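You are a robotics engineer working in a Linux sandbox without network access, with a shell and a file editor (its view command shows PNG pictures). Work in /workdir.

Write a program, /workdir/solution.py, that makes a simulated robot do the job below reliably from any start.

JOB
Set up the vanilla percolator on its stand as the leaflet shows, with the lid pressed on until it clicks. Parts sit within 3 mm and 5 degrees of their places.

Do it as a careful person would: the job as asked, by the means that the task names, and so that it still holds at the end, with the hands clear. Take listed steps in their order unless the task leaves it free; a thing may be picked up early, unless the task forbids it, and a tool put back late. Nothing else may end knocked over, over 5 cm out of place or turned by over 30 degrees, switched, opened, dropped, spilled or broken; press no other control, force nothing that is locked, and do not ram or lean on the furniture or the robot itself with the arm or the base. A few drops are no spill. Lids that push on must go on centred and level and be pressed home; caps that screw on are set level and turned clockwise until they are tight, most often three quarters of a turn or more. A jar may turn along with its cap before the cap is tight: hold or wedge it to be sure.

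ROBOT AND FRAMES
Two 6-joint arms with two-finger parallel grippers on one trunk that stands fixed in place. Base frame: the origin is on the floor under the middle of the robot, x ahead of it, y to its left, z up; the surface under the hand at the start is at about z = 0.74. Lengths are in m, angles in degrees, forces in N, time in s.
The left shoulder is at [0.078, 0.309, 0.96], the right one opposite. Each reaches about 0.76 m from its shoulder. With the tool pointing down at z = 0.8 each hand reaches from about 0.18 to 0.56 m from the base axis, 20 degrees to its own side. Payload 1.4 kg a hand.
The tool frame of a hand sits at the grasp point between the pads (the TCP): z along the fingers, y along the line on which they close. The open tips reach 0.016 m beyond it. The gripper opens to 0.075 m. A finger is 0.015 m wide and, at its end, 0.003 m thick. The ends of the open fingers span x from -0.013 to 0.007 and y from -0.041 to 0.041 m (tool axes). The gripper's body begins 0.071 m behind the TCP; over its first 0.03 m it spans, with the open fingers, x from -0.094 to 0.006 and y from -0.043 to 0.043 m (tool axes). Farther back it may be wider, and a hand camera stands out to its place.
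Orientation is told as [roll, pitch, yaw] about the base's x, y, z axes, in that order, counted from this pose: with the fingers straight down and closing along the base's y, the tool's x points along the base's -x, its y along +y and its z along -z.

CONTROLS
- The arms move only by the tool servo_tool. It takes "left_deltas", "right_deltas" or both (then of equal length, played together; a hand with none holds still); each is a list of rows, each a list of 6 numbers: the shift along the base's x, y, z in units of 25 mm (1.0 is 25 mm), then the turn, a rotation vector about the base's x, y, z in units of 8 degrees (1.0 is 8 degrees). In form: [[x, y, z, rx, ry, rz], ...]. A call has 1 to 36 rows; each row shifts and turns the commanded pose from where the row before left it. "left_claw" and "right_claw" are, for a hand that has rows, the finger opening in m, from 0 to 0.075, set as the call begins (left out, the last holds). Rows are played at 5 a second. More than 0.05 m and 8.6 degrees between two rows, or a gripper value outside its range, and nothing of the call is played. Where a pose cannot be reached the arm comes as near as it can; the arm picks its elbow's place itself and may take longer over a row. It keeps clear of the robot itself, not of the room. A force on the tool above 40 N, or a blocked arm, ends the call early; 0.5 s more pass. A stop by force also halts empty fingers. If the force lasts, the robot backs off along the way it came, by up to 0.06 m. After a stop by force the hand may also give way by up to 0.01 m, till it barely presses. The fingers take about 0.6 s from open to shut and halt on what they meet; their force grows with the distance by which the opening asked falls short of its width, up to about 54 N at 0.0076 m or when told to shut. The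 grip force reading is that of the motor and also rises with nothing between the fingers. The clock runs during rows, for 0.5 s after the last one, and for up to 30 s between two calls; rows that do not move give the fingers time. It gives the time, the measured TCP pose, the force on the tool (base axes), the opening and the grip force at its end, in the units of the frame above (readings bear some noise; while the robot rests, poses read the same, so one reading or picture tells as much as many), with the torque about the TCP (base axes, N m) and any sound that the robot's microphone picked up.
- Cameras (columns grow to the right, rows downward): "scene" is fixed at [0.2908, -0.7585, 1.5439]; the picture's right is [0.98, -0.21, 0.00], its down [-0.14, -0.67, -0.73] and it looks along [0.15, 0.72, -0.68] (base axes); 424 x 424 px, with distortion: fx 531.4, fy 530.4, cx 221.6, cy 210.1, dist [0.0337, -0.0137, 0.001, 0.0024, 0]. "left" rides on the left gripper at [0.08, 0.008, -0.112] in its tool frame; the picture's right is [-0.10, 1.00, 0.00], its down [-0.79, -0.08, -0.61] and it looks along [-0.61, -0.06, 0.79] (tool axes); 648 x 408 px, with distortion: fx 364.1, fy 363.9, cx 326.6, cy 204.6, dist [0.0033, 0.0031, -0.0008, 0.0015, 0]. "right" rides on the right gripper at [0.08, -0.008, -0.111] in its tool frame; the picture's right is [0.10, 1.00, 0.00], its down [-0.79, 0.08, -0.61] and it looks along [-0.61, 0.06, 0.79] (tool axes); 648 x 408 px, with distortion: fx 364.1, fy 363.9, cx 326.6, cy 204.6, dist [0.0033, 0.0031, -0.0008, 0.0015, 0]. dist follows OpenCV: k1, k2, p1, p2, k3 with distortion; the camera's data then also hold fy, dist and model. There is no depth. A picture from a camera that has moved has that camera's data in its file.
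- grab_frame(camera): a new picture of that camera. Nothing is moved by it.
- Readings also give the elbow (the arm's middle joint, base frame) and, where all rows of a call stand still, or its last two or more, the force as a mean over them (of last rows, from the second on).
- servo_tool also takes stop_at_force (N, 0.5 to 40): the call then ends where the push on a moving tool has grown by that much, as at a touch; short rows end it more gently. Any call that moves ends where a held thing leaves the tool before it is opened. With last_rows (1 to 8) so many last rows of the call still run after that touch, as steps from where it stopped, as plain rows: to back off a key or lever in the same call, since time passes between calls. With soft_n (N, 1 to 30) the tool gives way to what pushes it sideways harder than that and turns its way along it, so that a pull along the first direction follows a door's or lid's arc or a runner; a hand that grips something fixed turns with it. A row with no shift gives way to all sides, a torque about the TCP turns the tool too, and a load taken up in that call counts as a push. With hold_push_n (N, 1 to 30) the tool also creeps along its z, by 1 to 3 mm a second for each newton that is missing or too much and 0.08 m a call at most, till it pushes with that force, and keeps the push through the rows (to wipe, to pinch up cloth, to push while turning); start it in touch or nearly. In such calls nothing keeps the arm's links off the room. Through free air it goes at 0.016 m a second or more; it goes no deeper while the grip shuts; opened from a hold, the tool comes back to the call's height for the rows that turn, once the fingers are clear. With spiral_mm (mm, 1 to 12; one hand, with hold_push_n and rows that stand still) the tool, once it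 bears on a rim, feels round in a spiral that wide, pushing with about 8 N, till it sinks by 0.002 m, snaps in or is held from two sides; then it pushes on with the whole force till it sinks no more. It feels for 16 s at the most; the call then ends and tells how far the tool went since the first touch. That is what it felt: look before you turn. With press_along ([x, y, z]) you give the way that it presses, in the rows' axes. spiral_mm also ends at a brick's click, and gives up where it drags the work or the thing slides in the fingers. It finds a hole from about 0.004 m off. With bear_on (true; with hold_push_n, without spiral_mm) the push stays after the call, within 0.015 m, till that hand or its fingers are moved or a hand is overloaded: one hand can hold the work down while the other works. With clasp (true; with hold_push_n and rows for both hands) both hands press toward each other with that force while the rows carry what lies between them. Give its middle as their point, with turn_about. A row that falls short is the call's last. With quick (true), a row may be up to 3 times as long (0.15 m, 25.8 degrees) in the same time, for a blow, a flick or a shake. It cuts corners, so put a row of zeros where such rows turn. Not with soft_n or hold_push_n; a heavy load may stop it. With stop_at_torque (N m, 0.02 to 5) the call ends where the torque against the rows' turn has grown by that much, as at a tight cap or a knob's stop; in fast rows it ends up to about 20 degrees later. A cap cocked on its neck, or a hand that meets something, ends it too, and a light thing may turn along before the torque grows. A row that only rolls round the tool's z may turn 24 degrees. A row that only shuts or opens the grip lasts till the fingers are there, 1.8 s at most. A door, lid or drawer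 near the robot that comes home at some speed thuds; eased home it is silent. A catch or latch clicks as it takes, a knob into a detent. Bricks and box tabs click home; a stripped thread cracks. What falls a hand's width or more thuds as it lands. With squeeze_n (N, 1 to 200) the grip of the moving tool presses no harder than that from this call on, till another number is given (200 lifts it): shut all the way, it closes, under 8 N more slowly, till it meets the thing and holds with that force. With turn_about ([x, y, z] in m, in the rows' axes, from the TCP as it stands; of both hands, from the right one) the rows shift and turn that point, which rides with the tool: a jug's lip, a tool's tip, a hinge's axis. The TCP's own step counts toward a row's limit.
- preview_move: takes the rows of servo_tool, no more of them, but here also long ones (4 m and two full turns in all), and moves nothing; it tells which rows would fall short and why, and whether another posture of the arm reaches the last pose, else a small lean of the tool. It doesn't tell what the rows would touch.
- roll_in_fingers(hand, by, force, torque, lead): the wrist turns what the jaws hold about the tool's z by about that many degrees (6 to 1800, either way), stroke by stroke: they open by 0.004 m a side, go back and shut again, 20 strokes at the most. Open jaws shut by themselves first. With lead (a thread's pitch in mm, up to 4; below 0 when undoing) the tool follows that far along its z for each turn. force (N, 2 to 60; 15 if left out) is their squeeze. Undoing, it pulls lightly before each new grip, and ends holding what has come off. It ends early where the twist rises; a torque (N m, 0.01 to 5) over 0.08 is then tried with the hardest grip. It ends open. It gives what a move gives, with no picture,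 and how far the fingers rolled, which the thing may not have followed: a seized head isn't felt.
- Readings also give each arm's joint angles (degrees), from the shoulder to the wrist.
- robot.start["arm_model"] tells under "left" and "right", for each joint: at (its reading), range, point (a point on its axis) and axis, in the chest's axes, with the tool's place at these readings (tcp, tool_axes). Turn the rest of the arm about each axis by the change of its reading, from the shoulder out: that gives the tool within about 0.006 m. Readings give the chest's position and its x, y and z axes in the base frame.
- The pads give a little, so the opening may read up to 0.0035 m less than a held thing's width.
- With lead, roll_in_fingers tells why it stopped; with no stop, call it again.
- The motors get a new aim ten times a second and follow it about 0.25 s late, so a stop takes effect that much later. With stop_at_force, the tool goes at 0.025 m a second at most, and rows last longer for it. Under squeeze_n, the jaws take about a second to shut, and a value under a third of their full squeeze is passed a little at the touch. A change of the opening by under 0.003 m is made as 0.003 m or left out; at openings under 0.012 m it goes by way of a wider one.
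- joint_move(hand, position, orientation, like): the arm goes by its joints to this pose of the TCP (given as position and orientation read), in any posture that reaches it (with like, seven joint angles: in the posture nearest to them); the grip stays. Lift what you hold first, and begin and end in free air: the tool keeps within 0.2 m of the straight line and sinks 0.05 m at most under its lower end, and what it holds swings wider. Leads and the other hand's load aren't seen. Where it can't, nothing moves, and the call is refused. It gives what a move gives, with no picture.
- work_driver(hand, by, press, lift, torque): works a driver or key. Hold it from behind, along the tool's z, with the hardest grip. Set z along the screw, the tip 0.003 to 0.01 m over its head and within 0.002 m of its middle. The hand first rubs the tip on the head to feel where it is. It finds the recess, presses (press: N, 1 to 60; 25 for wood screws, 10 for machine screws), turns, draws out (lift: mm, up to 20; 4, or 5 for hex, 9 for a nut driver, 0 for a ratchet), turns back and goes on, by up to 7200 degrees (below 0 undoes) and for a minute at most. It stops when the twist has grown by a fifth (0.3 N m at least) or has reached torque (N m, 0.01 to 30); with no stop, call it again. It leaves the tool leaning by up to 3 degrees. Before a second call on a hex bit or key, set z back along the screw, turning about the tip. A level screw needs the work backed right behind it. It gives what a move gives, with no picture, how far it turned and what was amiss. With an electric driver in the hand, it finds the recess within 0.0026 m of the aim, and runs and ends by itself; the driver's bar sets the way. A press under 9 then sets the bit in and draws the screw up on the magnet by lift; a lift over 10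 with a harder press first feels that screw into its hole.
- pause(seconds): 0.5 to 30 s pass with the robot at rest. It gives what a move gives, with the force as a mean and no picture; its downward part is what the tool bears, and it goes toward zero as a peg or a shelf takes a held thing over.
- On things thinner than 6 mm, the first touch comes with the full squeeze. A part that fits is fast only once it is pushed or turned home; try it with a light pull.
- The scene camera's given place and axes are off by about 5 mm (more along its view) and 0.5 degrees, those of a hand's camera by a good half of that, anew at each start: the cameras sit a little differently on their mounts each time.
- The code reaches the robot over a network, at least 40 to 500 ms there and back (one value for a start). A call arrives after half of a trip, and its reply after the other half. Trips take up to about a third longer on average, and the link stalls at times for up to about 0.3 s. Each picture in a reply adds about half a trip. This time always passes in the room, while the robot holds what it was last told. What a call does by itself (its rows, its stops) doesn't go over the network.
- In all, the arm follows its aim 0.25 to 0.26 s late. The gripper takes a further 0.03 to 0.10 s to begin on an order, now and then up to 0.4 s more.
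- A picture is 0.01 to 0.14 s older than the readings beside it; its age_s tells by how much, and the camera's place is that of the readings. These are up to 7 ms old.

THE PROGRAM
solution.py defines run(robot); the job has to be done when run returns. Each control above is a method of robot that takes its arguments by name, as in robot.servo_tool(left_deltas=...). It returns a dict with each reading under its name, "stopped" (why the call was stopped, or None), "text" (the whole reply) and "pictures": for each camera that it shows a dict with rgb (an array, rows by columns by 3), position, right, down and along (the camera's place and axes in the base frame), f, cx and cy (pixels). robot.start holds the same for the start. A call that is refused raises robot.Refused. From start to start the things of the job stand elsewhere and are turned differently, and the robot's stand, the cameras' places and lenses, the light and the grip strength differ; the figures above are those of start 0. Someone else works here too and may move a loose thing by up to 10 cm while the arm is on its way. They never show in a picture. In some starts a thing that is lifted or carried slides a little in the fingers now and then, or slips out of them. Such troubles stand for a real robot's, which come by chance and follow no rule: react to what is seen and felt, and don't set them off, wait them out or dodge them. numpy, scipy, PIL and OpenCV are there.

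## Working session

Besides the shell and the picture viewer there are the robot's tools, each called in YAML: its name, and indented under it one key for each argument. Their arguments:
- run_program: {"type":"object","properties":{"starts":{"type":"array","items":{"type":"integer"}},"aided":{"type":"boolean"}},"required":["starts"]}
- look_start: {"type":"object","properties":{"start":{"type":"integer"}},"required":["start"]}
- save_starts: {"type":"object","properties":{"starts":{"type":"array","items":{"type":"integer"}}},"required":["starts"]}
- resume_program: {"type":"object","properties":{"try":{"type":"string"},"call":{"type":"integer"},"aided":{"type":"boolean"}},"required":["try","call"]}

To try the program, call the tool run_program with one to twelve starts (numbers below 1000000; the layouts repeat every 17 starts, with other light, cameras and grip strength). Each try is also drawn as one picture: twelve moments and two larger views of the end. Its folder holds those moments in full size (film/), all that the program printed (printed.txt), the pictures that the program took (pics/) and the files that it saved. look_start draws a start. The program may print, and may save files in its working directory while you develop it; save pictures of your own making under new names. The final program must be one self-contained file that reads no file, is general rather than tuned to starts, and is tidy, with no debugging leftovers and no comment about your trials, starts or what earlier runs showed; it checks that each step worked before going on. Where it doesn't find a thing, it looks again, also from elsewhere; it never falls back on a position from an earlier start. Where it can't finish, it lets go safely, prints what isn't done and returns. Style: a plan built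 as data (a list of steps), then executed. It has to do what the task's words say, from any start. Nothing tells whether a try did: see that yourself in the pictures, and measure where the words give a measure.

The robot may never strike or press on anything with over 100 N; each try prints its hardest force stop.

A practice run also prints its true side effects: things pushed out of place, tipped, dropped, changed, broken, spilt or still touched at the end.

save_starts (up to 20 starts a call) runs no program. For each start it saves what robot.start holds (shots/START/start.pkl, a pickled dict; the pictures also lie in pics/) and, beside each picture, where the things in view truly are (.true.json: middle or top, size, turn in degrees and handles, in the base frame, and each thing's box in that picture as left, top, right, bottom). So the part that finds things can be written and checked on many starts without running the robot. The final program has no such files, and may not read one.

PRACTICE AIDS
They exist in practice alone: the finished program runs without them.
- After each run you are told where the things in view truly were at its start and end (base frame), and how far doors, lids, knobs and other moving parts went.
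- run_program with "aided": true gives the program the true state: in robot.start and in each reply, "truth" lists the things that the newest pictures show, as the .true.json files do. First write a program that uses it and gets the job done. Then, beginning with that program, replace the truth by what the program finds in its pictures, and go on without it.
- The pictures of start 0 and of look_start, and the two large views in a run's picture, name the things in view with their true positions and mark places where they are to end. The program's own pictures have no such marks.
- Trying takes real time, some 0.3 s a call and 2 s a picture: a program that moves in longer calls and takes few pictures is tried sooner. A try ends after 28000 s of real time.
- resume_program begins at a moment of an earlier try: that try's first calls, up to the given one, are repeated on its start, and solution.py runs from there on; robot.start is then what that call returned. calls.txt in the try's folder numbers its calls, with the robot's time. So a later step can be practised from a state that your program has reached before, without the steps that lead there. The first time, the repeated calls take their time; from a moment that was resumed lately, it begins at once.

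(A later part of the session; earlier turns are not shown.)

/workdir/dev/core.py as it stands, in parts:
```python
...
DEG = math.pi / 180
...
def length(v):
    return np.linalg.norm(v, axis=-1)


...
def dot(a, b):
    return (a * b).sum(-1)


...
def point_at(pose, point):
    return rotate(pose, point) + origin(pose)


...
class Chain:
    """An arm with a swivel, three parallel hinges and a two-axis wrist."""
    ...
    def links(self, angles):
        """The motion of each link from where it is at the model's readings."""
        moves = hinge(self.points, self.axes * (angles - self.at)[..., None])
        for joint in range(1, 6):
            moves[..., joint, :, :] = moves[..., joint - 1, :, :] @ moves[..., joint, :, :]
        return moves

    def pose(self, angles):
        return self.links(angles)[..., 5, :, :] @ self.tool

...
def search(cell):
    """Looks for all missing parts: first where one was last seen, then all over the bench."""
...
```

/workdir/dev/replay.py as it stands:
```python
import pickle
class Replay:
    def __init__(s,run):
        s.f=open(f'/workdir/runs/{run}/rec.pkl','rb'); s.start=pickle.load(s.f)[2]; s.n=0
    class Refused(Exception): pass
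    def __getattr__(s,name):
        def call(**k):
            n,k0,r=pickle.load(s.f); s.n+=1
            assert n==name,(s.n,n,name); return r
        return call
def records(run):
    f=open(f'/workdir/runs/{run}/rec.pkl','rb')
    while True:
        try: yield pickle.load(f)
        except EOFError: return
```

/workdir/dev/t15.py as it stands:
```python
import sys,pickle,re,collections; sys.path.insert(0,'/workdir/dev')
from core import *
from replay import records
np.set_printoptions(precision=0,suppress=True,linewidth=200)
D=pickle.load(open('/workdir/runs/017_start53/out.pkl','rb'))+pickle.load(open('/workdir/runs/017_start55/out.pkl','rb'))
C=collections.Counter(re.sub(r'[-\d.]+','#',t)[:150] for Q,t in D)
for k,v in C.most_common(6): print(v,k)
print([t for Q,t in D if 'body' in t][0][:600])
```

```bash
cd /workdir; export OMP_NUM_THREADS=1 OPENBLAS_NUM_THREADS=1; cat >> dev/t15.py <<'E'
st=next(records('016_start53'))[2]; ch=Chain(st,'right')
B=[];OK=[]
for Q,t in D:
    m=re.search(r'\(row (\d+): the arm would meet',t)
    if m: n=int(m[1]); B.append(Q[n]); OK+=list(Q[1:n])
    elif 'every row' in t: OK+=list(Q[18:])
B+= [np.radians(q) for q in ([5.0,-24.6,142.3,40.8,85.4,-4.7],[40.3,.7,164,-36.8,110.6,25.9],[-19.5,-1,158,-10.3,78.5,-12.5])]
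B=np.array(B);OK=np.array(OK)
def feats(q):
    P=point_at(ch.links(q),ch.points); T=ch.pose(q); cam=point_at(T,[.084,0,-.117]); 
    def seg(p,a,b): s=np.clip(dot(p-a,b-a)/dot(b-a,b-a),0,1); return length(p-a-s[...,None]*(b-a))
    return dict(cam_up=seg(cam,P[...,1,:],P[...,2,:]),cam_base=seg(cam,P[...,0,:]-[0,0,.06],P[...,0,:]+[0,0,.04]),cam_fore=seg(cam,P[...,2,:],P[...,3,:]),j4_up=seg(P[...,3,:],P[...,1,:],P[...,2,:]),cam=cam,q=q/DEG)
fb=feats(B); fo=feats(OK)
for i in np.argsort(fb['cam_base']): print(fb['q'][i],'camup %.0f base %.0f fore %.0f j4up %.0f'%tuple(fb[k][i]*1e3 for k in('cam_up','cam_base','cam_fore','j4_up')),fb['cam'][i]*1e3)
for k in ('cam_up','cam_base','cam_fore','j4_up'): print(k,np.sort(fo[k])[[0,3,10,30,100]]*1e3)
print(np.sort(fo['q'][:,2])[-5:])
E
python3 dev/t15.py | tail -n +8
```

```text
[ 39. -44. 150.  45. 119. -12.] camup 54 base 63 fore 161 j4up 174 [ 113. -317.  987.]
[ 42. -23. 140.  49. 119.   2.] camup 60 base 79 fore 166 j4up 203 [ 122. -271.  998.]
[-34.  -8. 142.  47.  42. -19.] camup 60 base 80 fore 180 j4up 199 [ 130. -338.  959.]
[ -7. -29. 152.  28.  74.  -5.] camup 65 base 81 fore 178 j4up 169 [ 141. -307.  938.]
[  6. -19. 157.  25.  60.  20.] camup 74 base 84 fore 166 j4up 151 [ 109. -232.  941.]
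[  5. -25. 142.  41.  85.  -5.] camup 64 base 84 fore 175 j4up 197 [ 142. -299.  977.]
[ 50.  10. 137.  59. 124.  11.] camup 57 base 87 fore 160 j4up 212 [ 118. -241.  986.]
[-34. -31. 131.  74.  40. -29.] camup 57 base 88 fore 158 j4up 224 [  92. -324. 1037.]
[ 34. -49. 165.  28. 122.  38.] camup 98 base 90 fore 191 j4up 122 [ 103. -221.  894.]
[-34. -29. 135.  66.  49.  -9.] camup 56 base 90 fore 146 j4up 215 [  99. -305. 1040.]
[ 39.  10. 152.  19. 113. -20.] camup 99 base 96 fore 169 j4up 167 [ 156. -298.  904.]
[  1.  15. 148.   9.  65.  -8.] camup 137 base 111 fore 179 j4up 182 [ 171. -293.  857.]
[-17.  37. 135.  27.  55.  -4.] camup 134 base 116 fore 176 j4up 216 [ 175. -312.  866.]
[  7.  15. 147.  12.  50. -23.] camup 149 base 117 fore 186 j4up 183 [ 176. -293.  846.]
[  9.  19. 153. -10. 124.   4.] camup 170 base 124 fore 177 j4up 165 [ 178. -300.  821.]
[-28.  28. 165. -50.  41.  15.] camup 184 base 126 fore 159 j4up 120 [ 172. -291.  803.]
[-20.  -1. 158. -10.  78. -12.] camup 160 base 134 fore 180 j4up 147 [ 179. -360.  846.]
[ 23.   8. 167. -40.  68.   0.] camup 190 base 143 fore 176 j4up 114 [ 174. -230.  808.]
[ 37.  56. 131.  43. 137. -20.] camup 130 base 148 fore 145 j4up 224 [ 206. -273.  900.]
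[ 36.  -6. 167. -29.  60. -21.] camup 185 base 153 fore 184 j4up 112 [ 190. -224.  828.]
[ 34.  20. 162.   3. 127. -62.] camup 148 base 155 fore 141 j4up 133 [ 209. -344.  922.]
[-15.  26. 150. -23. 132. -27.] camup 186 base 162 fore 154 j4up 173 [ 177. -411.  842.]
[ 37.   9. 128.  53.  74. -41.] camup 144 base 163 fore 184 j4up 229 [ 219. -264.  956.]
[ 22.  26. 134.  43.  67. -56.] camup 175 base 166 fore 193 j4up 217 [ 225. -317.  868.]
[ 71.  17. 159. -45. 134. -23.] camup 194 base 168 fore 156 j4up 142 [ 176. -182.  834.]
[ 33. -16. 157.  33. 112. -70.] camup 161 base 173 fore 156 j4up 150 [ 225. -348.  981.]
[  0.  -6. 147.  52. 121.  92.] camup 174 base 178 fore 201 j4up 183 [ 216. -215.  891.]
[ 48.   7. 135.  25.  64. -33.] camup 175 base 183 fore 188 j4up 216 [ 211. -196.  897.]
[ -26.  -29.  149.   62.   66. -107.] camup 170 base 187 fore 196 j4up 177 [ 168. -453.  948.]
[ 40.   1. 164. -37. 111.  26.] camup 215 base 191 fore 185 j4up 125 [ 179. -153.  827.]
[ 54.  45. 121.  59. 114. -30.] camup 152 base 197 fore 145 j4up 241 [ 230. -201.  937.]
[  6.   4. 164.   2.  51. -89.] camup 232 base 199 fore 205 j4up 123 [ 246. -348.  806.]
[-35.  25. 166.  -7.  39.  98.] camup 182 base 202 fore 120 j4up 119 [ 262. -298.  940.]
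[ 60.  -9. 151.  52. 113. -83.] camup 187 base 203 fore 154 j4up 171 [ 250. -244. 1001.]
[ 45.   5. 141.   9.  49. -35.] camup 206 base 203 fore 192 j4up 201 [ 219. -174.  864.]
[  14.  -25.  153.   52.   76. -108.] camup 192 base 208 fore 189 j4up 165 [ 259. -362.  945.]
[ -5.  22. 134.  57. 111.  93.] camup 218 base 213 fore 195 j4up 218 [ 256. -217.  863.]
[ 52.   4. 151.   3.  94. -59.] camup 208 base 214 fore 174 j4up 172 [ 261. -227.  896.]
[ 30.  28. 150. -40.  58.  43.] camup 233 base 216 fore 154 j4up 175 [ 175. -118.  836.]
[  20.  -22.  154.   49.   81. -110.] camup 201 base 217 fore 185 j4up 162 [ 273. -342.  944.]
[ -0. -14. 159.  28. 101. -99.] camup 206 base 222 fore 167 j4up 143 [ 237. -434.  953.]
[ 55.   0. 154. -15.  78. -49.] camup 226 base 224 fore 185 j4up 161 [ 248. -177.  866.]
[ 38.  45. 120.  67. 107. -54.] camup 191 base 237 fore 153 j4up 242 [ 293. -260.  930.]
[ 70.  31. 104.  68. 121. -23.] camup 162 base 244 fore 126 j4up 252 [ 201. -110. 1020.]
[ 61.  11. 165. -75.  92.   4.] camup 259 base 245 fore 178 j4up 121 [173. -84. 829.]
[  5.   1. 154.  33.  40. 102.] camup 222 base 247 fore 122 j4up 162 [ 258. -163. 1013.]
[-15.  58. 126.  57.  56.  71.] camup 229 base 260 fore 140 j4up 233 [ 311. -235.  864.]
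[ 48.   2. 161. -58.  87.  39.] camup 254 base 260 fore 176 j4up 135 [162. -60. 881.]
[ 22.   8. 163. -14.  47. -98.] camup 278 base 262 fore 206 j4up 131 [ 315. -259.  817.]
[ -22.   16.  137.   49.   91. -105.] camup 261 base 271 fore 177 j4up 210 [ 235. -507.  896.]
[ 41.   6. 154.  -7. 111.  86.] camup 276 base 276 fore 195 j4up 162 [187. -55. 860.]
[  62.   65.  119.  -73.  136. -106.] camup 263 base 354 fore 127 j4up 243 [325. -64. 850.]
[ 54.  29. 112.  35.  42. -96.] camup 372 base 378 fore 208 j4up 250 [319. -25. 840.]
[ 53.  51. 109. -23.  54.  69.] camup 323 base 383 fore 140 j4up 251 [177.  65. 855.]
[ 59.  23. 129. -23. 111.  59.] camup 373 base 383 fore 192 j4up 229 [179.  64. 864.]
[ 63.  59. 117. -74. 120.  83.] camup 396 base 504 fore 200 j4up 245 [211. 177. 797.]
cam_up [55. 58. 60. 69. 87.]
cam_base [ 65.  76.  86.  93. 108.]
cam_fore [100. 109. 116. 120. 125.]
j4_up [ 95.  99. 102. 109. 122.]
[170. 171. 171. 171. 172.]
```

```bash
cd /workdir && ls && ls src dev runs && wc -l src/*.py
```

```text
build.py
dev
pics
runs
shots
solution.py
src
start0
tab.py
dev:
__pycache__
base.py
calib.py
core.py
data.py
edge0.py
errm.py
errm2.py
fing.py
fing2.py
kin.py
lg.sh
log.py
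mkcells.py
mont.py
rec.py
replay.py
scan.py
sfm.py
shapes.py
show.py
state.py
stiff.py
stiff2.py
t1.py
t10.py
t11.py
t12.py
t13.py
t14.py
t15.py
t2.py
t3.py
t4.py
t5.py
t6.py
t7.py
t8.py
t9.py
txt.py
x1.py
x2.py
x3.py
x4.py
x5.py
x6.py
x7.py
zoom.py

runs:
002_start1
003_start0
004_start0
004_start17
005_start15
005_start2
005_start4
006_start13
006_start20
007_start16
007_start4
008_start16
008_start4
009_start0
009_start14
010_start34
010_start35
010_start36
010_start37
010_start38
010_start39
010_start40
010_start41
010_start42
011_start43
011_start44
011_start45
011_start46
011_start47
011_start49
011_start50
012_start58
012_start59
013_start59
014_start59
015_start59
016_start52
016_start53
016_start54
016_start55
016_start56
016_start58
016_start61
016_start64
016_start65
017_start53
017_start55

src:
a_geom.py
b_chain.py
c_shapes.py
d_models.py
e_vision.py
f2_find.py
f_calib.py
g_cell.py
h_search.py
i_plan.py
j_work.py
k_run.py
   135 src/a_geom.py
    58 src/b_chain.py
   181 src/c_shapes.py
    97 src/d_models.py
   241 src/e_vision.py
   199 src/f2_find.py
   151 src/f_calib.py
   354 src/g_cell.py
   175 src/h_search.py
   225 src/i_plan.py
   229 src/j_work.py
   167 src/k_run.py
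  2212 total
```

```bash
cd /workdir && cat src/g_cell.py
```

```text
# ---------------------------------------------------------------- moving and looking

HORIZON = 30 * MM
TRAVEL_GAP = 16 * MM
JOINT_ROOM = 3 * DEG
LOAD_SAG = 4 * MM
UNSEEN_THINGS = Shape(box((-260, 190), (-440, 440), (-8, 88)))
TRUNK = Shape(box((-300, 125), (-450, 450), (600, 900)))


class Trouble(Exception):
    """A step went wrong in a way that a new attempt may mend."""


class Impasse(Exception):
    """The job cannot be taken any further."""


@dataclass
class Hold:
    """A part in a hand, with its pose in the tool's axes."""
    name: str
    grip: np.ndarray
    width: float
    tries: int = 0  # at putting it in its seat with this grip


def other(side):
    return SIDES[1 - SIDES.index(side)]


def tool_pose(position, tilt, heading):
    """A tool that leans forward from fingers-down by tilt, toward the heading."""
    lean = turn(np.multiply.outer(tilt, [0, -1, 0]))
    return frame(position, spin(heading)[..., :3, :3] @ lean @ FINGERS_DOWN)


def stride(poses):
    """The lengths of the steps between poses, with turns counted at a hand's length."""
    twists = twist_between(poses[:-1], poses[1:])
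    return np.maximum(length(twists[:, :3]), 0.25 * length(twists[:, 3:]))


class Cell:
    """The robot, and what is known of the things around it."""

    def __init__(self, robot):
        self.robot, self.reply, self.sounds = robot, robot.start, []
        self.chains = {side: Chain(robot.start, side) for side in SIDES}
        self.calibration = Calibration(self.chains, {
            side: inverse(self.reading(side)) @ camera_pose(robot.start["pictures"][side]) for side in SIDES})
        self.aims = {side: self.reading(side) for side in SIDES}
        self.trims = {side: np.zeros(6) for side in SIDES}
        self.holds = {side: None for side in SIDES}
        self.places, self.last_seen, self.seated, self.wary = {}, {}, [], False
        self.finger_views = {side: [] for side in SIDES}

    # -- readings

    def reading(self, side):
        rotation = Rotation.from_euler("xyz", self.reply[side + "_orientation"], degrees=True).as_matrix()
        return frame(self.reply[side + "_position"], rotation @ FINGERS_DOWN)

    def tool(self, side):
        return self.calibration.tool(side, self.reading(side))

    def opening(self, side):
        return self.reply[side + "_grip_width"]

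    def shoulder(self, side):
        return point_at(self.calibration.world_from_base(), self.chains[side].points[0])

    def posture(self, side, tools, rounds=3):
        """Joint angles for tool poses in the world, and their room to the limits."""
        return self.chains[side].solve(self.calibration.reading_for(side, tools, rounds))

    def holder(self, name):
        return next((side for side, hold in self.holds.items() if hold and hold.name == name), None)

    def missing(self):
        return [name for name in SHAPES if name not in self.places and not self.holder(name)]

    def unseat(self, name):
        """Takes back that a part, and whatever came after it, is in its seat."""
        if name in self.seated:
            del self.seated[self.seated.index(name):]

    def lose(self, name):
        """Forgets where a part is, but for a pose at which to begin the search."""
        side = self.holder(name)
        if side:
            self.last_seen[name], self.holds[side] = self.tool(side) @ self.holds[side].grip, None
        else:
            self.last_seen[name] = self.places.pop(name)
        self.unseat(name)

    @contextmanager
    def supposing(self, places):
        """Plans as if some parts were elsewhere."""
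        real, self.places = self.places, self.places | places
        try:
            yield
        finally:
            self.places = real

    @contextmanager
    def warily(self):
        """Keeps the hands above the height of anything that may have been moved."""
        self.wary = True
        try:
            yield
        finally:
            self.wary = False

    def things(self):
        """The shapes that stand on the bench, with their poses."""
        return [(FIXTURES, WORLD)] + [(SHAPES[name], pose) for name, pose in self.places.items()]

    # -- clearance

    def obstacles(self, without=()):
        """Shapes with their poses and the extra distance to keep from each."""
        found = [(GROUND, WORLD, 0), (FIXTURES, WORLD, MM), (NEIGHBOURS, WORLD, 6 * MM),
                 (TRUNK, self.calibration.world_from_base(), 10 * MM)]
        found += [(SHAPES[name], pose, 2 * MM) for name, pose in self.places.items() if name not in without]
        return found + [(UNSEEN_THINGS, WORLD, 0)] * bool(self.wary or self.missing())

    def arm_balls(self, side, angles, tools):
        """Centres and radii of balls that enclose the arm; the first five cover its links."""
        chain = self.chains[side]
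        joints = point_at(self.calibration.world_from_base() @ chain.links(angles), chain.points)
        elbow, wrist, swivel = joints[..., 2, :], joints[..., 3, :], joints[..., 4, :]
        links = np.stack([elbow + share * (wrist - elbow) for share in (0, 0.35, 0.7, 1)] + [swivel], -2)
        hand = np.array([(0, 0, -5, 50), (-20, 0, -45, 70), (-44, 45, -85, 62), (-44, -45, -85, 62),
                         (-44, 0, -160, 55), (40, 0, -122, 20), (84, 0, -117, 26)]) * MM
        return np.concatenate([links, apply(tools, hand[:, :3])], -2), np.r_[np.full(5, 0.05), hand[:, 3]]

    def clearance(self, side, tools, opening, hold=None, without=(), angles=None, alone=False):
        """For each tool pose, the least distance of the arm and its load from everything else."""
        angles = self.posture(side, tools)[0] if angles is None else angles
        points, margins = hand_cloud(round(opening / MM))
        if hold:
            load = apply(hold.grip, SHAPES[hold.name].cloud[::2])
            points, margins = np.vstack([points, load]), np.r_[margins, np.zeros(len(load))]
        balls, radii = self.arm_balls(side, angles, tools)
        cloud = np.concatenate([apply(tools, points), balls[:, :5]], 1)
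        margins, least = np.r_[margins, radii[:5]], np.full(len(tools), HORIZON)
        for shape, pose, keep in self.obstacles(without):
            near = length(cloud - point_at(pose, shape.middle)) < shape.radius + HORIZON + keep + margins
            gaps = np.full(near.shape, 1.0)
            needs = np.broadcast_to(margins + keep, near.shape)[near]
            gaps[near] = shape.distance(apply(inverse(pose), cloud[near]), HORIZON + needs) - needs
            least = np.minimum(least, gaps.min(1))
        if not alone:
            mate = other(side)
            others, sizes = self.arm_balls(mate, self.chains[mate].solve(self.reading(mate))[0], self.tool(mate))
            gaps = length(balls[:, :, None] - others) - radii[:, None] - sizes
            least = np.minimum(least, gaps.min((1, 2)) - 10 * MM)
        return least

    # -- motion

    def play(self, side, aims, opening=None, **options):
        """Sends the arm through commanded poses."""
        aims = np.concatenate([[self.aims[side]], aims])
        turns = turn_vector(aims[1:, :3, :3] @ np.swapaxes(aims[:-1, :3, :3], 1, 2))
        rows = np.c_[np.diff(origin(aims), axis=0) / 0.025, turns / (8 * DEG)]
        if opening is not None:
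            options[side + "_claw"] = float(np.clip(opening, 0, OPEN))
        for first in range(0, len(rows), 36):
            self.reply = self.robot.servo_tool(**{side + "_deltas": rows[first:first + 36].tolist()}, **options)
            self.sounds += [str(self.reply["heard"])] if "heard" in self.reply else []
            self.aims[side] = aims[min(first + 36, len(rows))]
            stopped = self.reply["stopped"] or any("out of reach" in key for key in self.reply)
            if stopped:
                self.aims[side], self.trims[side] = self.reading(side), np.zeros(6)
            for hand, hold in self.holds.items():
                if hold and self.opening(hand) < hold.width - 8.5 * MM:
                    self.lose(hold.name)
                    raise Trouble(f"the {hold.name} slipped out of the fingers")
            if stopped:
                raise Trouble(f"the {side} hand was stopped")

    def aim_for(self, side, tool):
        """The command for a tool pose, with the correction that was found for the arm's lag."""
        reading, trim = self.calibration.reading_for(side, tool), self.trims[side]
        return frame(origin(reading) + trim[:3], turn(trim[3:]) @ reading[..., :3, :3])

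    def glide(self, side, goal, step=8 * MM, rows=2, **options):
        """Moves the tool in a straight line."""
        ends = np.array([self.aims[side], self.aim_for(side, goal)])
        rows = max(rows, math.ceil(stride(ends)[0] / step))
        self.play(side, between(*ends, np.arange(1, rows + 1) / rows), **options)

    def miss(self, side, goal, point=(0, 0, 0)):
        """The shift of a point of the tool and the turn that are still missing, in the world's axes."""
        tool = self.tool(side)
        return np.r_[point_at(goal, point) - point_at(tool, point), turn_vector(goal[:3, :3] @ tool[:3, :3].T)]

    def trim(self, side, correction):
        limit = np.repeat([25 * MM, 4 * DEG], 3)
        self.trims[side] = np.clip(self.trims[side] + correction, -limit, limit)

    def settle(self, side, goal, across=1.2 * MM, above=2 * MM, below=2 * MM, point=(0, 0, 0), tries=5):
        """Corrects the command till the readings say that a point of the tool is at its goal."""
        for _ in range(tries):
            miss = self.miss(side, goal, point)
            level = -above < miss[2] < below
            if length(miss[:2]) < across and level and length(miss[3:]) < 1.2 * DEG:
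                return
            self.trim(side, self.miss(side, goal) * [0.8, 0.8, not level or miss[2] < 0, 0.7, 0.7, 0.7])
            self.glide(side, goal, rows=3)

    def grip(self, side, opening, **options):
        self.play(side, [self.aims[side]] * 4, opening, **options)
        return self.opening(side)

    def route(self, side, goal):
        """Joint angles along a free way to the goal, or None."""
        chain, hold, opening = self.chains[side], self.holds[side], self.opening(side)
        ends = np.array([self.tool(side), goal])
        (first, last), room = self.posture(side, ends)
        if room[1] < 0:
            return None
        end_gaps = np.minimum(self.clearance(side, ends, opening, hold) - MM, TRAVEL_GAP)

        def shortfall(stops):
            counts = [2 + int(abs(b - a).max() / (2.5 * DEG)) for a, b in zip(stops, stops[1:])]
            angles = np.vstack([np.linspace(a, b, count) for a, b, count in zip(stops, stops[1:], counts)])
            tools = self.calibration.tool(side, chain.pose(angles))
            way = np.r_[0, np.cumsum(stride(tools))]
            ways = np.array([way, way[-1] - way])
            needed = np.maximum(end_gaps[:, None] + 0.15 * ways, np.minimum(end_gaps[:, None] + 0.6 * ways, 0))
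            needed = np.minimum(needed.min(0), TRAVEL_GAP)
            return (needed - self.clearance(side, tools, opening, hold, angles=angles)).max(), angles

        def detours():
            yield []
            inward = unit((self.shoulder(side) - origin(ends)) * [1, 1, 0])
            low = origin(ends)[:, 2]
            for rise in np.arange(0, 0.22, 0.03):
                for pulls in [(0, 0), (0.05, 0), (0, 0.05), (0.05, 0.05), (0.12, 0.12)]:
                    lifts = np.outer(low.max() + rise - low, UP)
                    stops, room = self.posture(side, shifted(ends, lifts + inward * np.array(pulls)[:, None]))
                    if room.min() > JOINT_ROOM:
                        yield list(stops)
            random = np.random.default_rng(0)
            for size in np.linspace(8, 35, 150) * DEG:
                stops = np.array([first, last]) + size * (random.normal(size=(2, 6)) * 0.6 - [0, 1, 0, 0, 0, 0])
                if (stops > chain.limits[:, 0] + JOINT_ROOM).all() and (stops < chain.limits[:, 1] - JOINT_ROOM).all() \
                        and chain.solve(chain.pose(stops))[1].min() > JOINT_ROOM:
                    yield list(stops)

        best = (7 * MM, None)
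        for stops in detours():
            best = min(best, shortfall([first, *stops, last]), key=lambda found: found[0])
            if best[0] <= 0:
                break
        return best[1]

    def travel(self, side, goal, opening=None):
        """Takes the tool to a pose on a free way, starting and ending gently."""
        angles = self.route(side, goal)
        if angles is None:
            raise Trouble(f"the {side} hand has no free way")
        chain = self.chains[side]
        way = np.r_[0, np.cumsum(stride(chain.pose(angles)) + 1e-9)]
        step = 14 * MM if self.holds[side] else 22 * MM
        count = 3 + int(way[-1] / step)
        pace = np.minimum(np.minimum(np.arange(1, count + 1), np.arange(count, 0, -1)), 3)
        marks = np.cumsum(pace) / pace.sum() * way[-1]
        aims = chain.pose(np.stack([np.interp(marks, way, column) for column in angles.T], 1))
        sag = UP * LOAD_SAG * bool(self.holds[side])
        offset = twist_between(shifted(chain.pose(angles[0]), sag), self.aims[side])
        fading = np.maximum(1 - np.arange(1, count + 1) / min(count, 8), 0)
        aims = nudged(shifted(aims, sag), np.outer(fading, offset))
        self.trims[side] = np.r_[sag, 0, 0, 0]
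        self.play(side, np.concatenate([aims, aims[-1:]]), None if self.holds[side] else opening)

    def park(self, side):
        """Draws a hand back to its own side, above everything."""
        sense = 1 if side == "left" else -1
        goal = self.calibration.world_from_base() @ tool_pose([0.3, sense * 0.33, 0.96], 10 * DEG, 0)
        if length(origin(goal) - origin(self.tool(side))) > 0.02:
            self.travel(side, goal)

    # -- pictures

    def blockers(self, side):
        """What may stand between a hand's camera and the things that it looks at."""
        mate = other(side)
        held = [(SHAPES[hold.name], self.tool(hand) @ hold.grip) for hand, hold in self.holds.items() if hold]
        return [(hand_shape(round(self.opening(mate) / MM)), self.tool(mate))] + held + self.things()

    def look(self, side):
        """A new picture, placed in the world by the arm's readings and by what it shows of the rig."""
        calibration, opening = self.calibration, self.opening(side)
        picture = self.robot.grab_frame(camera=side)["pictures"][side]
        if not self.holds[side] and opening > 0.06 and len(self.finger_views[side]) < 4:
            self.finger_views[side].append((picture, opening))
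            pictures, openings = zip(*self.finger_views[side])
            calibration.tools[side] = sight_fingers([View(item) for item in pictures], openings,
                                                    inverse(calibration.mounts[side])).pose
        view = View(picture)
        reading = view.reading @ inverse(calibration.mounts[side])
        view.side, view.hand = side, (hand_shape(round(opening / MM)), calibration.tools[side])
        view.blockers = self.blockers(side)
        view.pose, view.doubt = calibration.expect(side, reading)
        fit = sight_rig(view)
        if fit:
            calibration.learn(side, reading, fit.cameras[0], fit.knowledge[0])
            view.pose = fit.cameras[0]
            view.doubt = np.linalg.inv(np.linalg.inv(view.doubt) + fit.knowledge[0]) + spread(0.1, 0.02)
        view.placed = bool(fit) or len(calibration.records[side]) > 2
        view.cached.clear()
        return view

    def vantage(self, side, point, distance, elevation, apart=(), subject=None, heading=None, pull=1):
        """A free tool pose from which the camera sees a point, preferably not along the given directions."""
        outward = point - self.shoulder(side)
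        outward = math.atan2(outward[1], outward[0])
        heading = outward if heading is None else heading
        headings, elevations, distances = (grid.ravel() for grid in np.meshgrid(
            outward + np.arange(-100, 101, 12.5) * DEG, elevation + np.arange(-24, 25, 8) * DEG,
            distance * np.array([0.85, 1, 1.2, 1.45])))
        rays = rotate(spin(headings), np.c_[np.cos(elevations), 0 * elevations, -np.sin(elevations)])
        mount = inverse(self.calibration.tools[side])
        lean = angle_between(axis_of(mount), UP)
        tools = tool_pose([0, 0, 0], 102 * DEG - elevations - lean, headings)
        tools = shifted(tools, point - rays * distances[:, None] - origin(tools @ mount))
        angles, room = self.posture(side, tools)
        costs = pull * (wrapped(headings - heading) / (70 * DEG)) ** 2 + ((elevations - elevation) / (22 * DEG)) ** 2 \
            + (np.log(distances / distance) / 0.3) ** 2 + 9 * (room < JOINT_ROOM) * 100
        for direction in apart:
            costs += 4 * np.maximum(0, 1 - angle_between(rays, direction) / (55 * DEG))
        order = np.argsort(costs)[:(room > JOINT_ROOM).sum()]
        found = []
        for batch in np.array_split(order, 1 + len(order) // 25):
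            gaps = self.clearance(side, tools[batch], self.opening(side), self.holds[side], angles=angles[batch]) \
                if len(batch) else np.zeros(0)
            found += list(batch[gaps > TRAVEL_GAP])
            if len(found) >= (30 if subject else 1):
                break
        if not found:
            return None
        if subject:
            shape, pose, blockers = subject
            for index in found:
                eye = origin(tools[index] @ mount)
                points = apply(pose, shape.edges(point_at(inverse(pose), eye))[0][::3])
                hidden = np.any([solid.hides(apply(inverse(place), points), point_at(inverse(place), eye))
                                 for solid, place in blockers], 0)
                costs[index] += 8 * hidden.mean()
        return tools[min(found, key=lambda index: costs[index])]
```

```bash
cd /workdir && cat src/h_search.py src/i_plan.py
```

```text
# ---------------------------------------------------------------- keeping track of the parts

SEARCH_ORDER = ("plate", "basket", "disc", "lid", "sieve", "body", "beaker")
# Where the left hand looks to see its half of the bench (x, y, distance in mm; elevation in degrees).
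LOOKOUTS = [(0, 0, 360, 48), (-140, 110, 290, 70), (-140, 320, 290, 70), (-30, 230, 310, 55),
            (60, 330, 310, 48), (90, 70, 300, 45)]
CLEAR, DIM = 0.53, 0.36


def look_at(cell, side, point, distance, elevation, **options):
    """A view of a point from well above the things on the bench, or None."""
    cell.park(other(side))
    with cell.warily():
        tool = cell.vantage(side, point, distance, elevation, **options)
        if tool is None or cell.route(side, tool) is None:
            return None
        cell.travel(side, tool, OPEN)
    view = cell.look(side)
    return view if view.placed else None


def sides_near(cell, point):
    return sorted(SIDES, key=lambda side: length(point - cell.shoulder(side)))


def bearing(view, point):
    return unit(point - origin(view.pose))


def track(name, pose, doubt, views, wider=None):
    """The fit of a part that ought to be near a pose, with a wider search if it is not."""
    fit = align(SHAPES[name], pose, doubt, views, [4, 4, 2.5, 2.5, 1.5, 1, 1])

    def judge(twists, reach):
        return weigh(name, nudged(pose, twists), views, reach)

    for room, enough in [(9 * doubt, 0.55)] + ([] if wider is None else [(wider, 0.45)]):
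        for twist in likely_twists(room, judge, (20, 12, 9, 6, 3), 600, 3) if fit.quality < enough else ():
            rival = align(SHAPES[name], pose, room, views, [4, 2.5, 2.5, 1.5, 1, 1],
                          (nudged(pose, twist), [view.pose for view in views]))
            if rival.quality > fit.quality + 0.05 and rival.matched.sum() > 0.8 * fit.matched.sum():
                fit = rival
    return fit


def convincing(fit):
    return fit.quality > CLEAR and fit.matched.sum() > 70 and (fit.cover > 0.3).sum() > 1


def recall(cell, name, views):
    """The fit of a lost part that is in its seat or where it was last seen after all, or None."""
    for pose in (cell.last_seen[name], seat_of(cell, name)) if name in cell.last_seen else ():
        near = facing(name, pose, views)[:3]
        fit = near and track(name, pose, about_middle(name, 2, 3), near)
        if fit and convincing(fit) and colour_match(name, fit.pose, near) > 0.5:
            return fit
    return None


def identify(cell, views):
    """Enters the missing parts that the views show clearly, and returns points where others may be."""
    hints = []
    for name in [name for name in SEARCH_ORDER if name in cell.missing()]:
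        for view in views:
            for shape, pose in [(RIG, WORLD)] + cell.things()[1:]:
                view.explain(shape, pose)
        fit = recall(cell, name, views) or spot(name, views, cell.things())
        if fit and convincing(fit):
            cell.places[name] = fit.pose
        elif fit and fit.quality > DIM:
            hints.append(middle_of(name, fit.pose))
    for view in views:
        view.cached.clear()
    return hints


def look_round(cell, point, views, count):
    """Adds views of a point, from other directions than the views so far."""
    for side in [sides_near(cell, point)[0]] * count + sides_near(cell, point)[1:]:
        apart = [bearing(view, point) for view in views if len(facing("disc", frame(point), [view]))]
        view = look_at(cell, side, point, 0.28, 58 * DEG, apart=apart[-3:]) if count else None
        if view:
            views.append(view)
            count -= 1


def survey(cell, varied):
    """Views of the whole bench."""
    views = []
    for side, sense in (("right", -1), ("left", 1)):
        for x, y, distance, elevation in LOOKOUTS:
            point = np.array([x, sense * y, 15]) * MM
            apart = [bearing(view, point) for view in views[-1:]] if varied else []
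            view = look_at(cell, side, point, distance * MM, elevation * DEG, apart=apart)
            views += [view] if view else []
    return views


def search(cell):
    """Looks for all missing parts: first where one was last seen, then all over the bench."""
    for attempt in range(4):
        if not cell.missing():
            return
        name, views = cell.missing()[0], []
        if attempt == 0 and name in cell.last_seen:
            point = middle_of(name, cell.last_seen[name])
            point[2] = origin(seat_of(cell, name))[2] if length(point[:2]) < 0.05 else 0.02
            look_round(cell, point, views, 2)
        else:
            views = survey(cell, varied=attempt == 2)
        for hint in identify(cell, views):
            if cell.missing():
                look_round(cell, hint, views, 2)
                identify(cell, views[-2:] + facing("disc", frame(hint), views[:-2])[:2])
    if cell.missing():
        raise Impasse(f"cannot find the {' and the '.join(cell.missing())}")


def refit(name, pose, views, shift=2.0, angle=3.0):
    widths = [8, 6, 4, 4, 2.5, 1.5, 1, 1] if shift > 2.5 else [4, 2.5, 2.5, 1.5, 1, 1]
    return align(SHAPES[name], pose, about_middle(name, shift, angle), views, widths)


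def review(cell, view):
    """Raises Trouble if the view shows that a loose part is no longer where it was."""
    for name in [name for name in cell.places if name not in cell.seated]:
        if facing(name, cell.places[name], [view]):
            fit = refit(name, cell.places[name], [view])
            if fit.cover[0] > 0.55 and fit.shown[0] > 40 and fit.quality < 0.3:
                cell.lose(name)
    if cell.missing():
        raise Trouble(f"the {cell.missing()[0]} has been moved")


def sight_rest(cell, name, views):
    """Measures a part that rests and returns its shift. It counts as lost if the views do not show it there."""
    fit = track(name, cell.places[name], about_middle(name, 1.5, 2), views)
    if fit.shown.sum() > 40 and fit.quality < 0.36:
        cell.lose(name)
        raise Trouble(f"the {name} is not where it was")
    shift = length(middle_of(name, fit.pose) - middle_of(name, cell.places[name]))
    cell.places[name] = fit.pose
    return shift


def sight_load(cell, side, views):
    """Measures how a part sits in the fingers. Tells whether the views showed it."""
    hold, tool = cell.holds[side], cell.tool(side)
    carry = np.kron(np.eye(2), hold.grip[:3, :3].T)
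    carry[:3, 3:] = -hold.grip[:3, :3].T @ skew(origin(hold.grip))
    fit = track(hold.name, tool @ hold.grip, carry @ spread([2, 1, 2], [1.5, 4, 1.5]) @ carry.T, views,
                carry @ spread([7, 1.5, 7], [3, 25, 3]) @ carry.T)
    if fit.quality < 0.38 or fit.matched.sum() < 25:
        return False
    hold.grip = inverse(tool) @ fit.pose
    return True


def check_ends(cell):
    """Looks along the axis of a lying basket to tell its filled end from its bottom."""
    pose, views = cell.places["basket"], []
    middle = middle_of("basket", pose)
    for side in sides_near(cell, middle):
        along = axis_of(pose) * np.sign(dot(axis_of(pose), middle - cell.shoulder(side)))
        for sense in (1, -1):
            view = look_at(cell, side, middle, 0.25, 42 * DEG, heading=math.atan2(*(sense * along)[1::-1]), pull=6)
            if view:
                review(cell, view)
                views.append(view)
                pose = refit("basket", pose, views).pose
                ways = pose, end_over_end("basket", pose)
                matches = [colour_match("basket", way, views) for way in ways]
                cell.places["basket"] = ways[np.argmax(matches)]
                if abs(matches[0] - matches[1]) > 0.2:
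                    return
# ---------------------------------------------------------------- planning grips


@dataclass(frozen=True)
class Seat:
    """How a part comes to rest. Heights are in mm."""
    onto: str | None = None  # the part on whose axis it sits; None: the stand
    height: float = 0  # of the seat over the origin of that part
    clear: float = 0  # over the seat, where the part first comes near something
    gates: tuple = ()  # over the seat, where it has to enter a narrow opening
    drop: float = 0  # over the seat, where the fingers have to let go


SEATS = {"beaker": Seat(None, 16.3, clear=4.5, gates=(4.5,)),
         "plate": Seat(None, 85.8, clear=17.5, gates=(17.5,)),
         "body": Seat("plate", -20, clear=30, gates=(10,)),
         "sieve": Seat("body", 33.6, clear=56, gates=(56,)),
         "basket": Seat("sieve", 4, clear=78, gates=(78, 52), drop=6),
         "disc": Seat("sieve", 68, clear=14, gates=(14,)),
         "lid": Seat("body", 81.4, clear=34, gates=(8,))}
BODY_IN_CUP = frame(np.array([-50, 245.3, 1.7]) * MM)

# Where the parts may be gripped: the wall's radius, the height of the fingers' lowest corner,
# the point of the tool's z axis that lies on the part's axis (all in mm), and a cost.
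GRIPS = {"beaker": [(24.2, 34, 7, 0), (24.2, 42, 8, 0.4), (24, 22, 7, 0.4)],
         "plate": [(27.9, -2.5, 9, 0)],
         "body": [(26, 50, 8, 0), (26, 40, 7, 0.2), (29, 65, 8, 0.8)],
         "sieve": [(5.9, 63, 9, 0), (5.9, 68, 10, 0.5), (5.9, 40, 10, 1)],
         "basket": [(22, 50, 9, 0), (22, 53, 9, 0.6), (22, 24, 7, 1)],
         "disc": [(12, 4.7, 10, 0)],
         "lid": [(29.4, 22, 7, 0), (29.4, 30, 8, 0.4), (29.4, 10, 7, 0.4)]}
PLATE_HEADINGS = np.array([-107, -90, -73, 73, 90, 107]) * DEG
SPINS = spin(np.arange(36) * 10 * DEG)
APPROACH = 45 * MM
HOVER = 14 * MM
LIFT = 30 * MM
COST_LIMIT = 14


@dataclass
class Move:
    """A way for one hand to take a part up and to set it down."""
    side: str
    hold: Hold
    goal: np.ndarray
    way_in: np.ndarray  # from the grip to where the hand waits before it
    cost: float


def seat_of(cell, name):
    """The pose in which a part is to sit, going by what is already in place."""
    onto, height = SEATS[name].onto, SEATS[name].height
    below = cell.places[onto] if onto in cell.seated else seat_of(cell, onto) if onto else WORLD
    return below @ frame(UP * height * MM)


def in_seat(cell, name):
    """Whether a part, as it was last measured, sits where it belongs."""
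    if name not in cell.places:
        return False
    pose = cell.places[name]
    miss = middle_of(name, pose) - middle_of(name, seat_of(cell, name))
    square = SHAPES[name].turned or abs(pose[1, 0]) < math.sin(3 * DEG)
    return length(miss[:2]) < 2.7 * MM and abs(miss[2]) < 3 * MM and tilt_of(pose) < 4.5 * DEG and square


@cache
def grasps(name):
    """Tool poses in the part's axes, with the width between the pads and a cost."""
    shape, found = SHAPES[name], []
    for radius, low, reach, cost in GRIPS[name]:
        for lean in np.arange(-165, 181, 7.5) * DEG:
            height = low + (16 - reach) * math.cos(lean) + 5 * abs(math.sin(lean))
            for heading in [0] if shape.turned else PLATE_HEADINGS:
                tool = tool_pose(UP * height * MM, lean, heading) @ frame(-UP * reach * MM)
                points, margins = hand_cloud(round(2 * radius + 1))
                gaps = shape.distance(apply(tool, points), HORIZON + margins) - margins * (margins > 4 * MM)
                if gaps.min() > -0.2 * MM:
                    found.append((tool, 2 * radius * MM, cost + min(((lean - 38 * DEG) / (35 * DEG)) ** 2, 1.5)))
    return [np.array(column) for column in zip(*found)]


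def spins_of(name):
    return SPINS if SHAPES[name].turned else SPINS[::18]


def wide(width):
    """The opening with which the fingers go round a part."""
    return min(OPEN, 1.25 * width + 10 * MM)


def loose(width):
    """The opening with which they leave it."""
    return min(OPEN, width + 14 * MM)


def backed(tools, distance):
    return shifted(tools, -distance * axis_of(tools))


def reach_cost(cell, side, tools, rise):
    """How awkward it is to have the tool at these poses, to lift it from there and to back it away."""
    costs = np.full(tools.shape[:-2], np.inf)
    camera = point_at(tools, [84 * MM, 0, -117 * MM])
    likely = (axis_of(tools)[..., 2] < 0.15) & (camera[..., 2] > 10 * MM)
    likely[likely] = cell.posture(side, tools[likely], 0)[1] > -8 * DEG
    if likely.any():
        tools = tools[likely]
        angles, room = cell.posture(side, np.array([tools, shifted(tools, UP * rise), backed(tools, APPROACH)]), 1)
        room = room.min(0)
        costs[likely] = np.where(room > JOINT_ROOM, (np.maximum(0, 14 * DEG - room) / (7 * DEG)) ** 2
                                 + ((angles[0, :, 4] - 90 * DEG) / (60 * DEG)) ** 2
                                 + (angles[0, :, 5] / (150 * DEG)) ** 2, np.inf)
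    return costs


def best_stance(cell, side, name, tools, costs, opening):
    """Of some tool poses round a part, the best free one: its cost, its index and the way out from it."""
    best, order = (np.inf, None, None), np.argsort(costs)[:np.isfinite(costs).sum()]
    for batch in np.array_split(order, 1 + len(order) // 4):
        for upward in (0, 1):
            if len(batch) == 0 or costs[batch[0]] + 0.2 * upward > best[0]:
                break
            ways = APPROACH * unit(upward * UP - (1 - 0.8 * upward) * axis_of(tools[batch]))
            poses = np.concatenate([shifted(tools[batch], share * ways) for share in (0, 0.4, 1)])
            gaps = cell.clearance(side, poses, opening, without=[name], alone=True,
                                  angles=cell.posture(side, poses, 1)[0]).reshape(3, -1) - [[0], [MM], [3 * MM]]
            totals = costs[batch] + 0.2 * upward + np.where(gaps.min(0) > 0.3 * MM, 0, np.inf) \
                + ((np.maximum(0, 9 * MM - gaps) / (6 * MM)) ** 2).sum(0)
            index = totals.argmin()
            best = min(best, (totals[index], batch[index], ways[index]), key=lambda found: found[0])
    return best


class Stances:
    """The ways in which the hands can stand round a part at a pose, worked out as they are asked for."""

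    def __init__(self, cell, name, pose, rise=LIFT, opening=wide):
        self.cell, self.name, self.pose, self.opening, self.known = cell, name, pose, opening, {}
        self.tools = pose @ spins_of(name) @ grasps(name)[0][:, None]
        self.costs = {side: reach_cost(cell, side, self.tools, rise) for side in SIDES}

    def bound(self, side):
        """Per grasp, a cost that its best stance does not fall below."""
        return self.costs[side].min(1)

    def best(self, side, grasp):
        if (side, grasp) not in self.known:
            self.known[side, grasp] = best_stance(self.cell, side, self.name, self.tools[grasp], self.costs[side][grasp],
                                                  self.opening(grasps(self.name)[1][grasp]))
        return self.known[side, grasp]


def seat_stances(cell, name):
    seat = SEATS[name]
    pose = frame(origin(seat_of(cell, name)) + UP * seat.drop * MM)
    return Stances(cell, name, pose, (seat.clear - seat.drop) * MM + HOVER, loose)


def best_move(start, end, limit=COST_LIMIT):
    """The best move between two sets of stances, or None."""
    _, widths, costs = grasps(start.name)
    bounds = sorted((bound, side, grasp) for side in SIDES
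                    for grasp, bound in enumerate(costs + start.bound(side) + end.bound(side)))
    best = None
    for bound, side, grasp in bounds:
        if bound >= limit:
            break
        first, taken, way_in = start.best(side, grasp)
        second, left, _ = end.best(side, grasp) if first < limit else (np.inf, None, None)
        if costs[grasp] + first + second < limit:
            limit = costs[grasp] + first + second
            grip = inverse(start.tools[grasp, taken]) @ start.pose
            best = Move(side, Hold(start.name, grip, widths[grasp]), end.tools[grasp, left] @ grip, way_in, limit)
    return best


def free_rests(cell, name, pose):
    """Poses in which a part that is now at this pose could rest on free ground; the handiest first."""
    places = np.mgrid[-220:101:40, -280:281:40].reshape(2, -1).T * MM
    places = places[(places[:, 0] < -90 * MM) | (abs(places[:, 1]) > 150 * MM)]
    others = [(shape, place) for shape, place in cell.things() if shape is not SHAPES[name]]
    others += [(Shape(PEDESTAL, *RAILS), WORLD), (NEIGHBOURS, WORLD)]
    steep = min(tilt_of(pose) / DEG + 30, 120)
    tilts = [86] if name == "body" else [tilt for tilt in RESTING_TILTS[name] if tilt == 0 or 60 < tilt < steep]
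    found = [(-1, BODY_IN_CUP)] if name == "body" else []
    for tilt in tilts:
        headings = np.arange(0, 360, 30 if tilt or not SHAPES[name].turned else 360) * DEG
        for rest in resting_poses(name, tilt, places, headings).reshape(-1, 4, 4):
            cloud = apply(rest, SHAPES[name].cloud[::4])
            room = min(shape.distance(apply(inverse(place), cloud), 60 * MM).min() for shape, place in others)
            if np.ptp(ground_level(cloud)) < 1.5 * MM and room > 25 * MM:
                middle = middle_of(name, rest)
                found.append((length(middle - middle_of(name, pose)) + 0.5 * length(middle - [-0.08, 0, 0])
                              + 0.08 * angle_between(axis_of(rest), [1, 0, 0]) - 3 * room + tilt * MM, rest))
    rests = [rest for _, rest in sorted(found, key=lambda item: item[0])]
    return rests[:30] + rests[30::max(1, len(rests) // 60)]


def best_relay(cell, start, end):
    """A move to a place from which the part can better be taken on, or None."""
    best, fallback, limit = None, None, 2 * COST_LIMIT
    for tried, rest in enumerate(free_rests(cell, start.name, start.pose)):
        stop = Stances(cell, start.name, rest)
        first = best_move(start, stop, min(limit, COST_LIMIT))
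        second = first and best_move(stop, end, min(limit - first.cost, COST_LIMIT))
        if second:
            best, limit = first, first.cost + second.cost
        elif first and not fallback and angle_between(axis_of(rest), axis_of(start.pose)) > 50 * DEG:
            fallback = first
        if best and limit < 4 + 0.25 * tried:
            break
    return best or fallback


def best_release(cell, side, pose, seat):
    """For a held part and its place: the part's rotation, the way out for the hand and the drop, or None."""
    hold = cell.holds[side]
    for drop in seat.drop + np.array([0, 3, 6]):
        tools = shifted(pose, UP * drop * MM) @ spins_of(hold.name) @ inverse(hold.grip)
        costs = reach_cost(cell, side, tools, (seat.clear - drop) * MM + HOVER)
        cost, index, way_out = best_stance(cell, side, hold.name, tools, costs, loose(hold.width))
        if cost < COST_LIMIT:
            return (tools[index] @ hold.grip)[:3, :3], way_out, drop * MM
    return None
```

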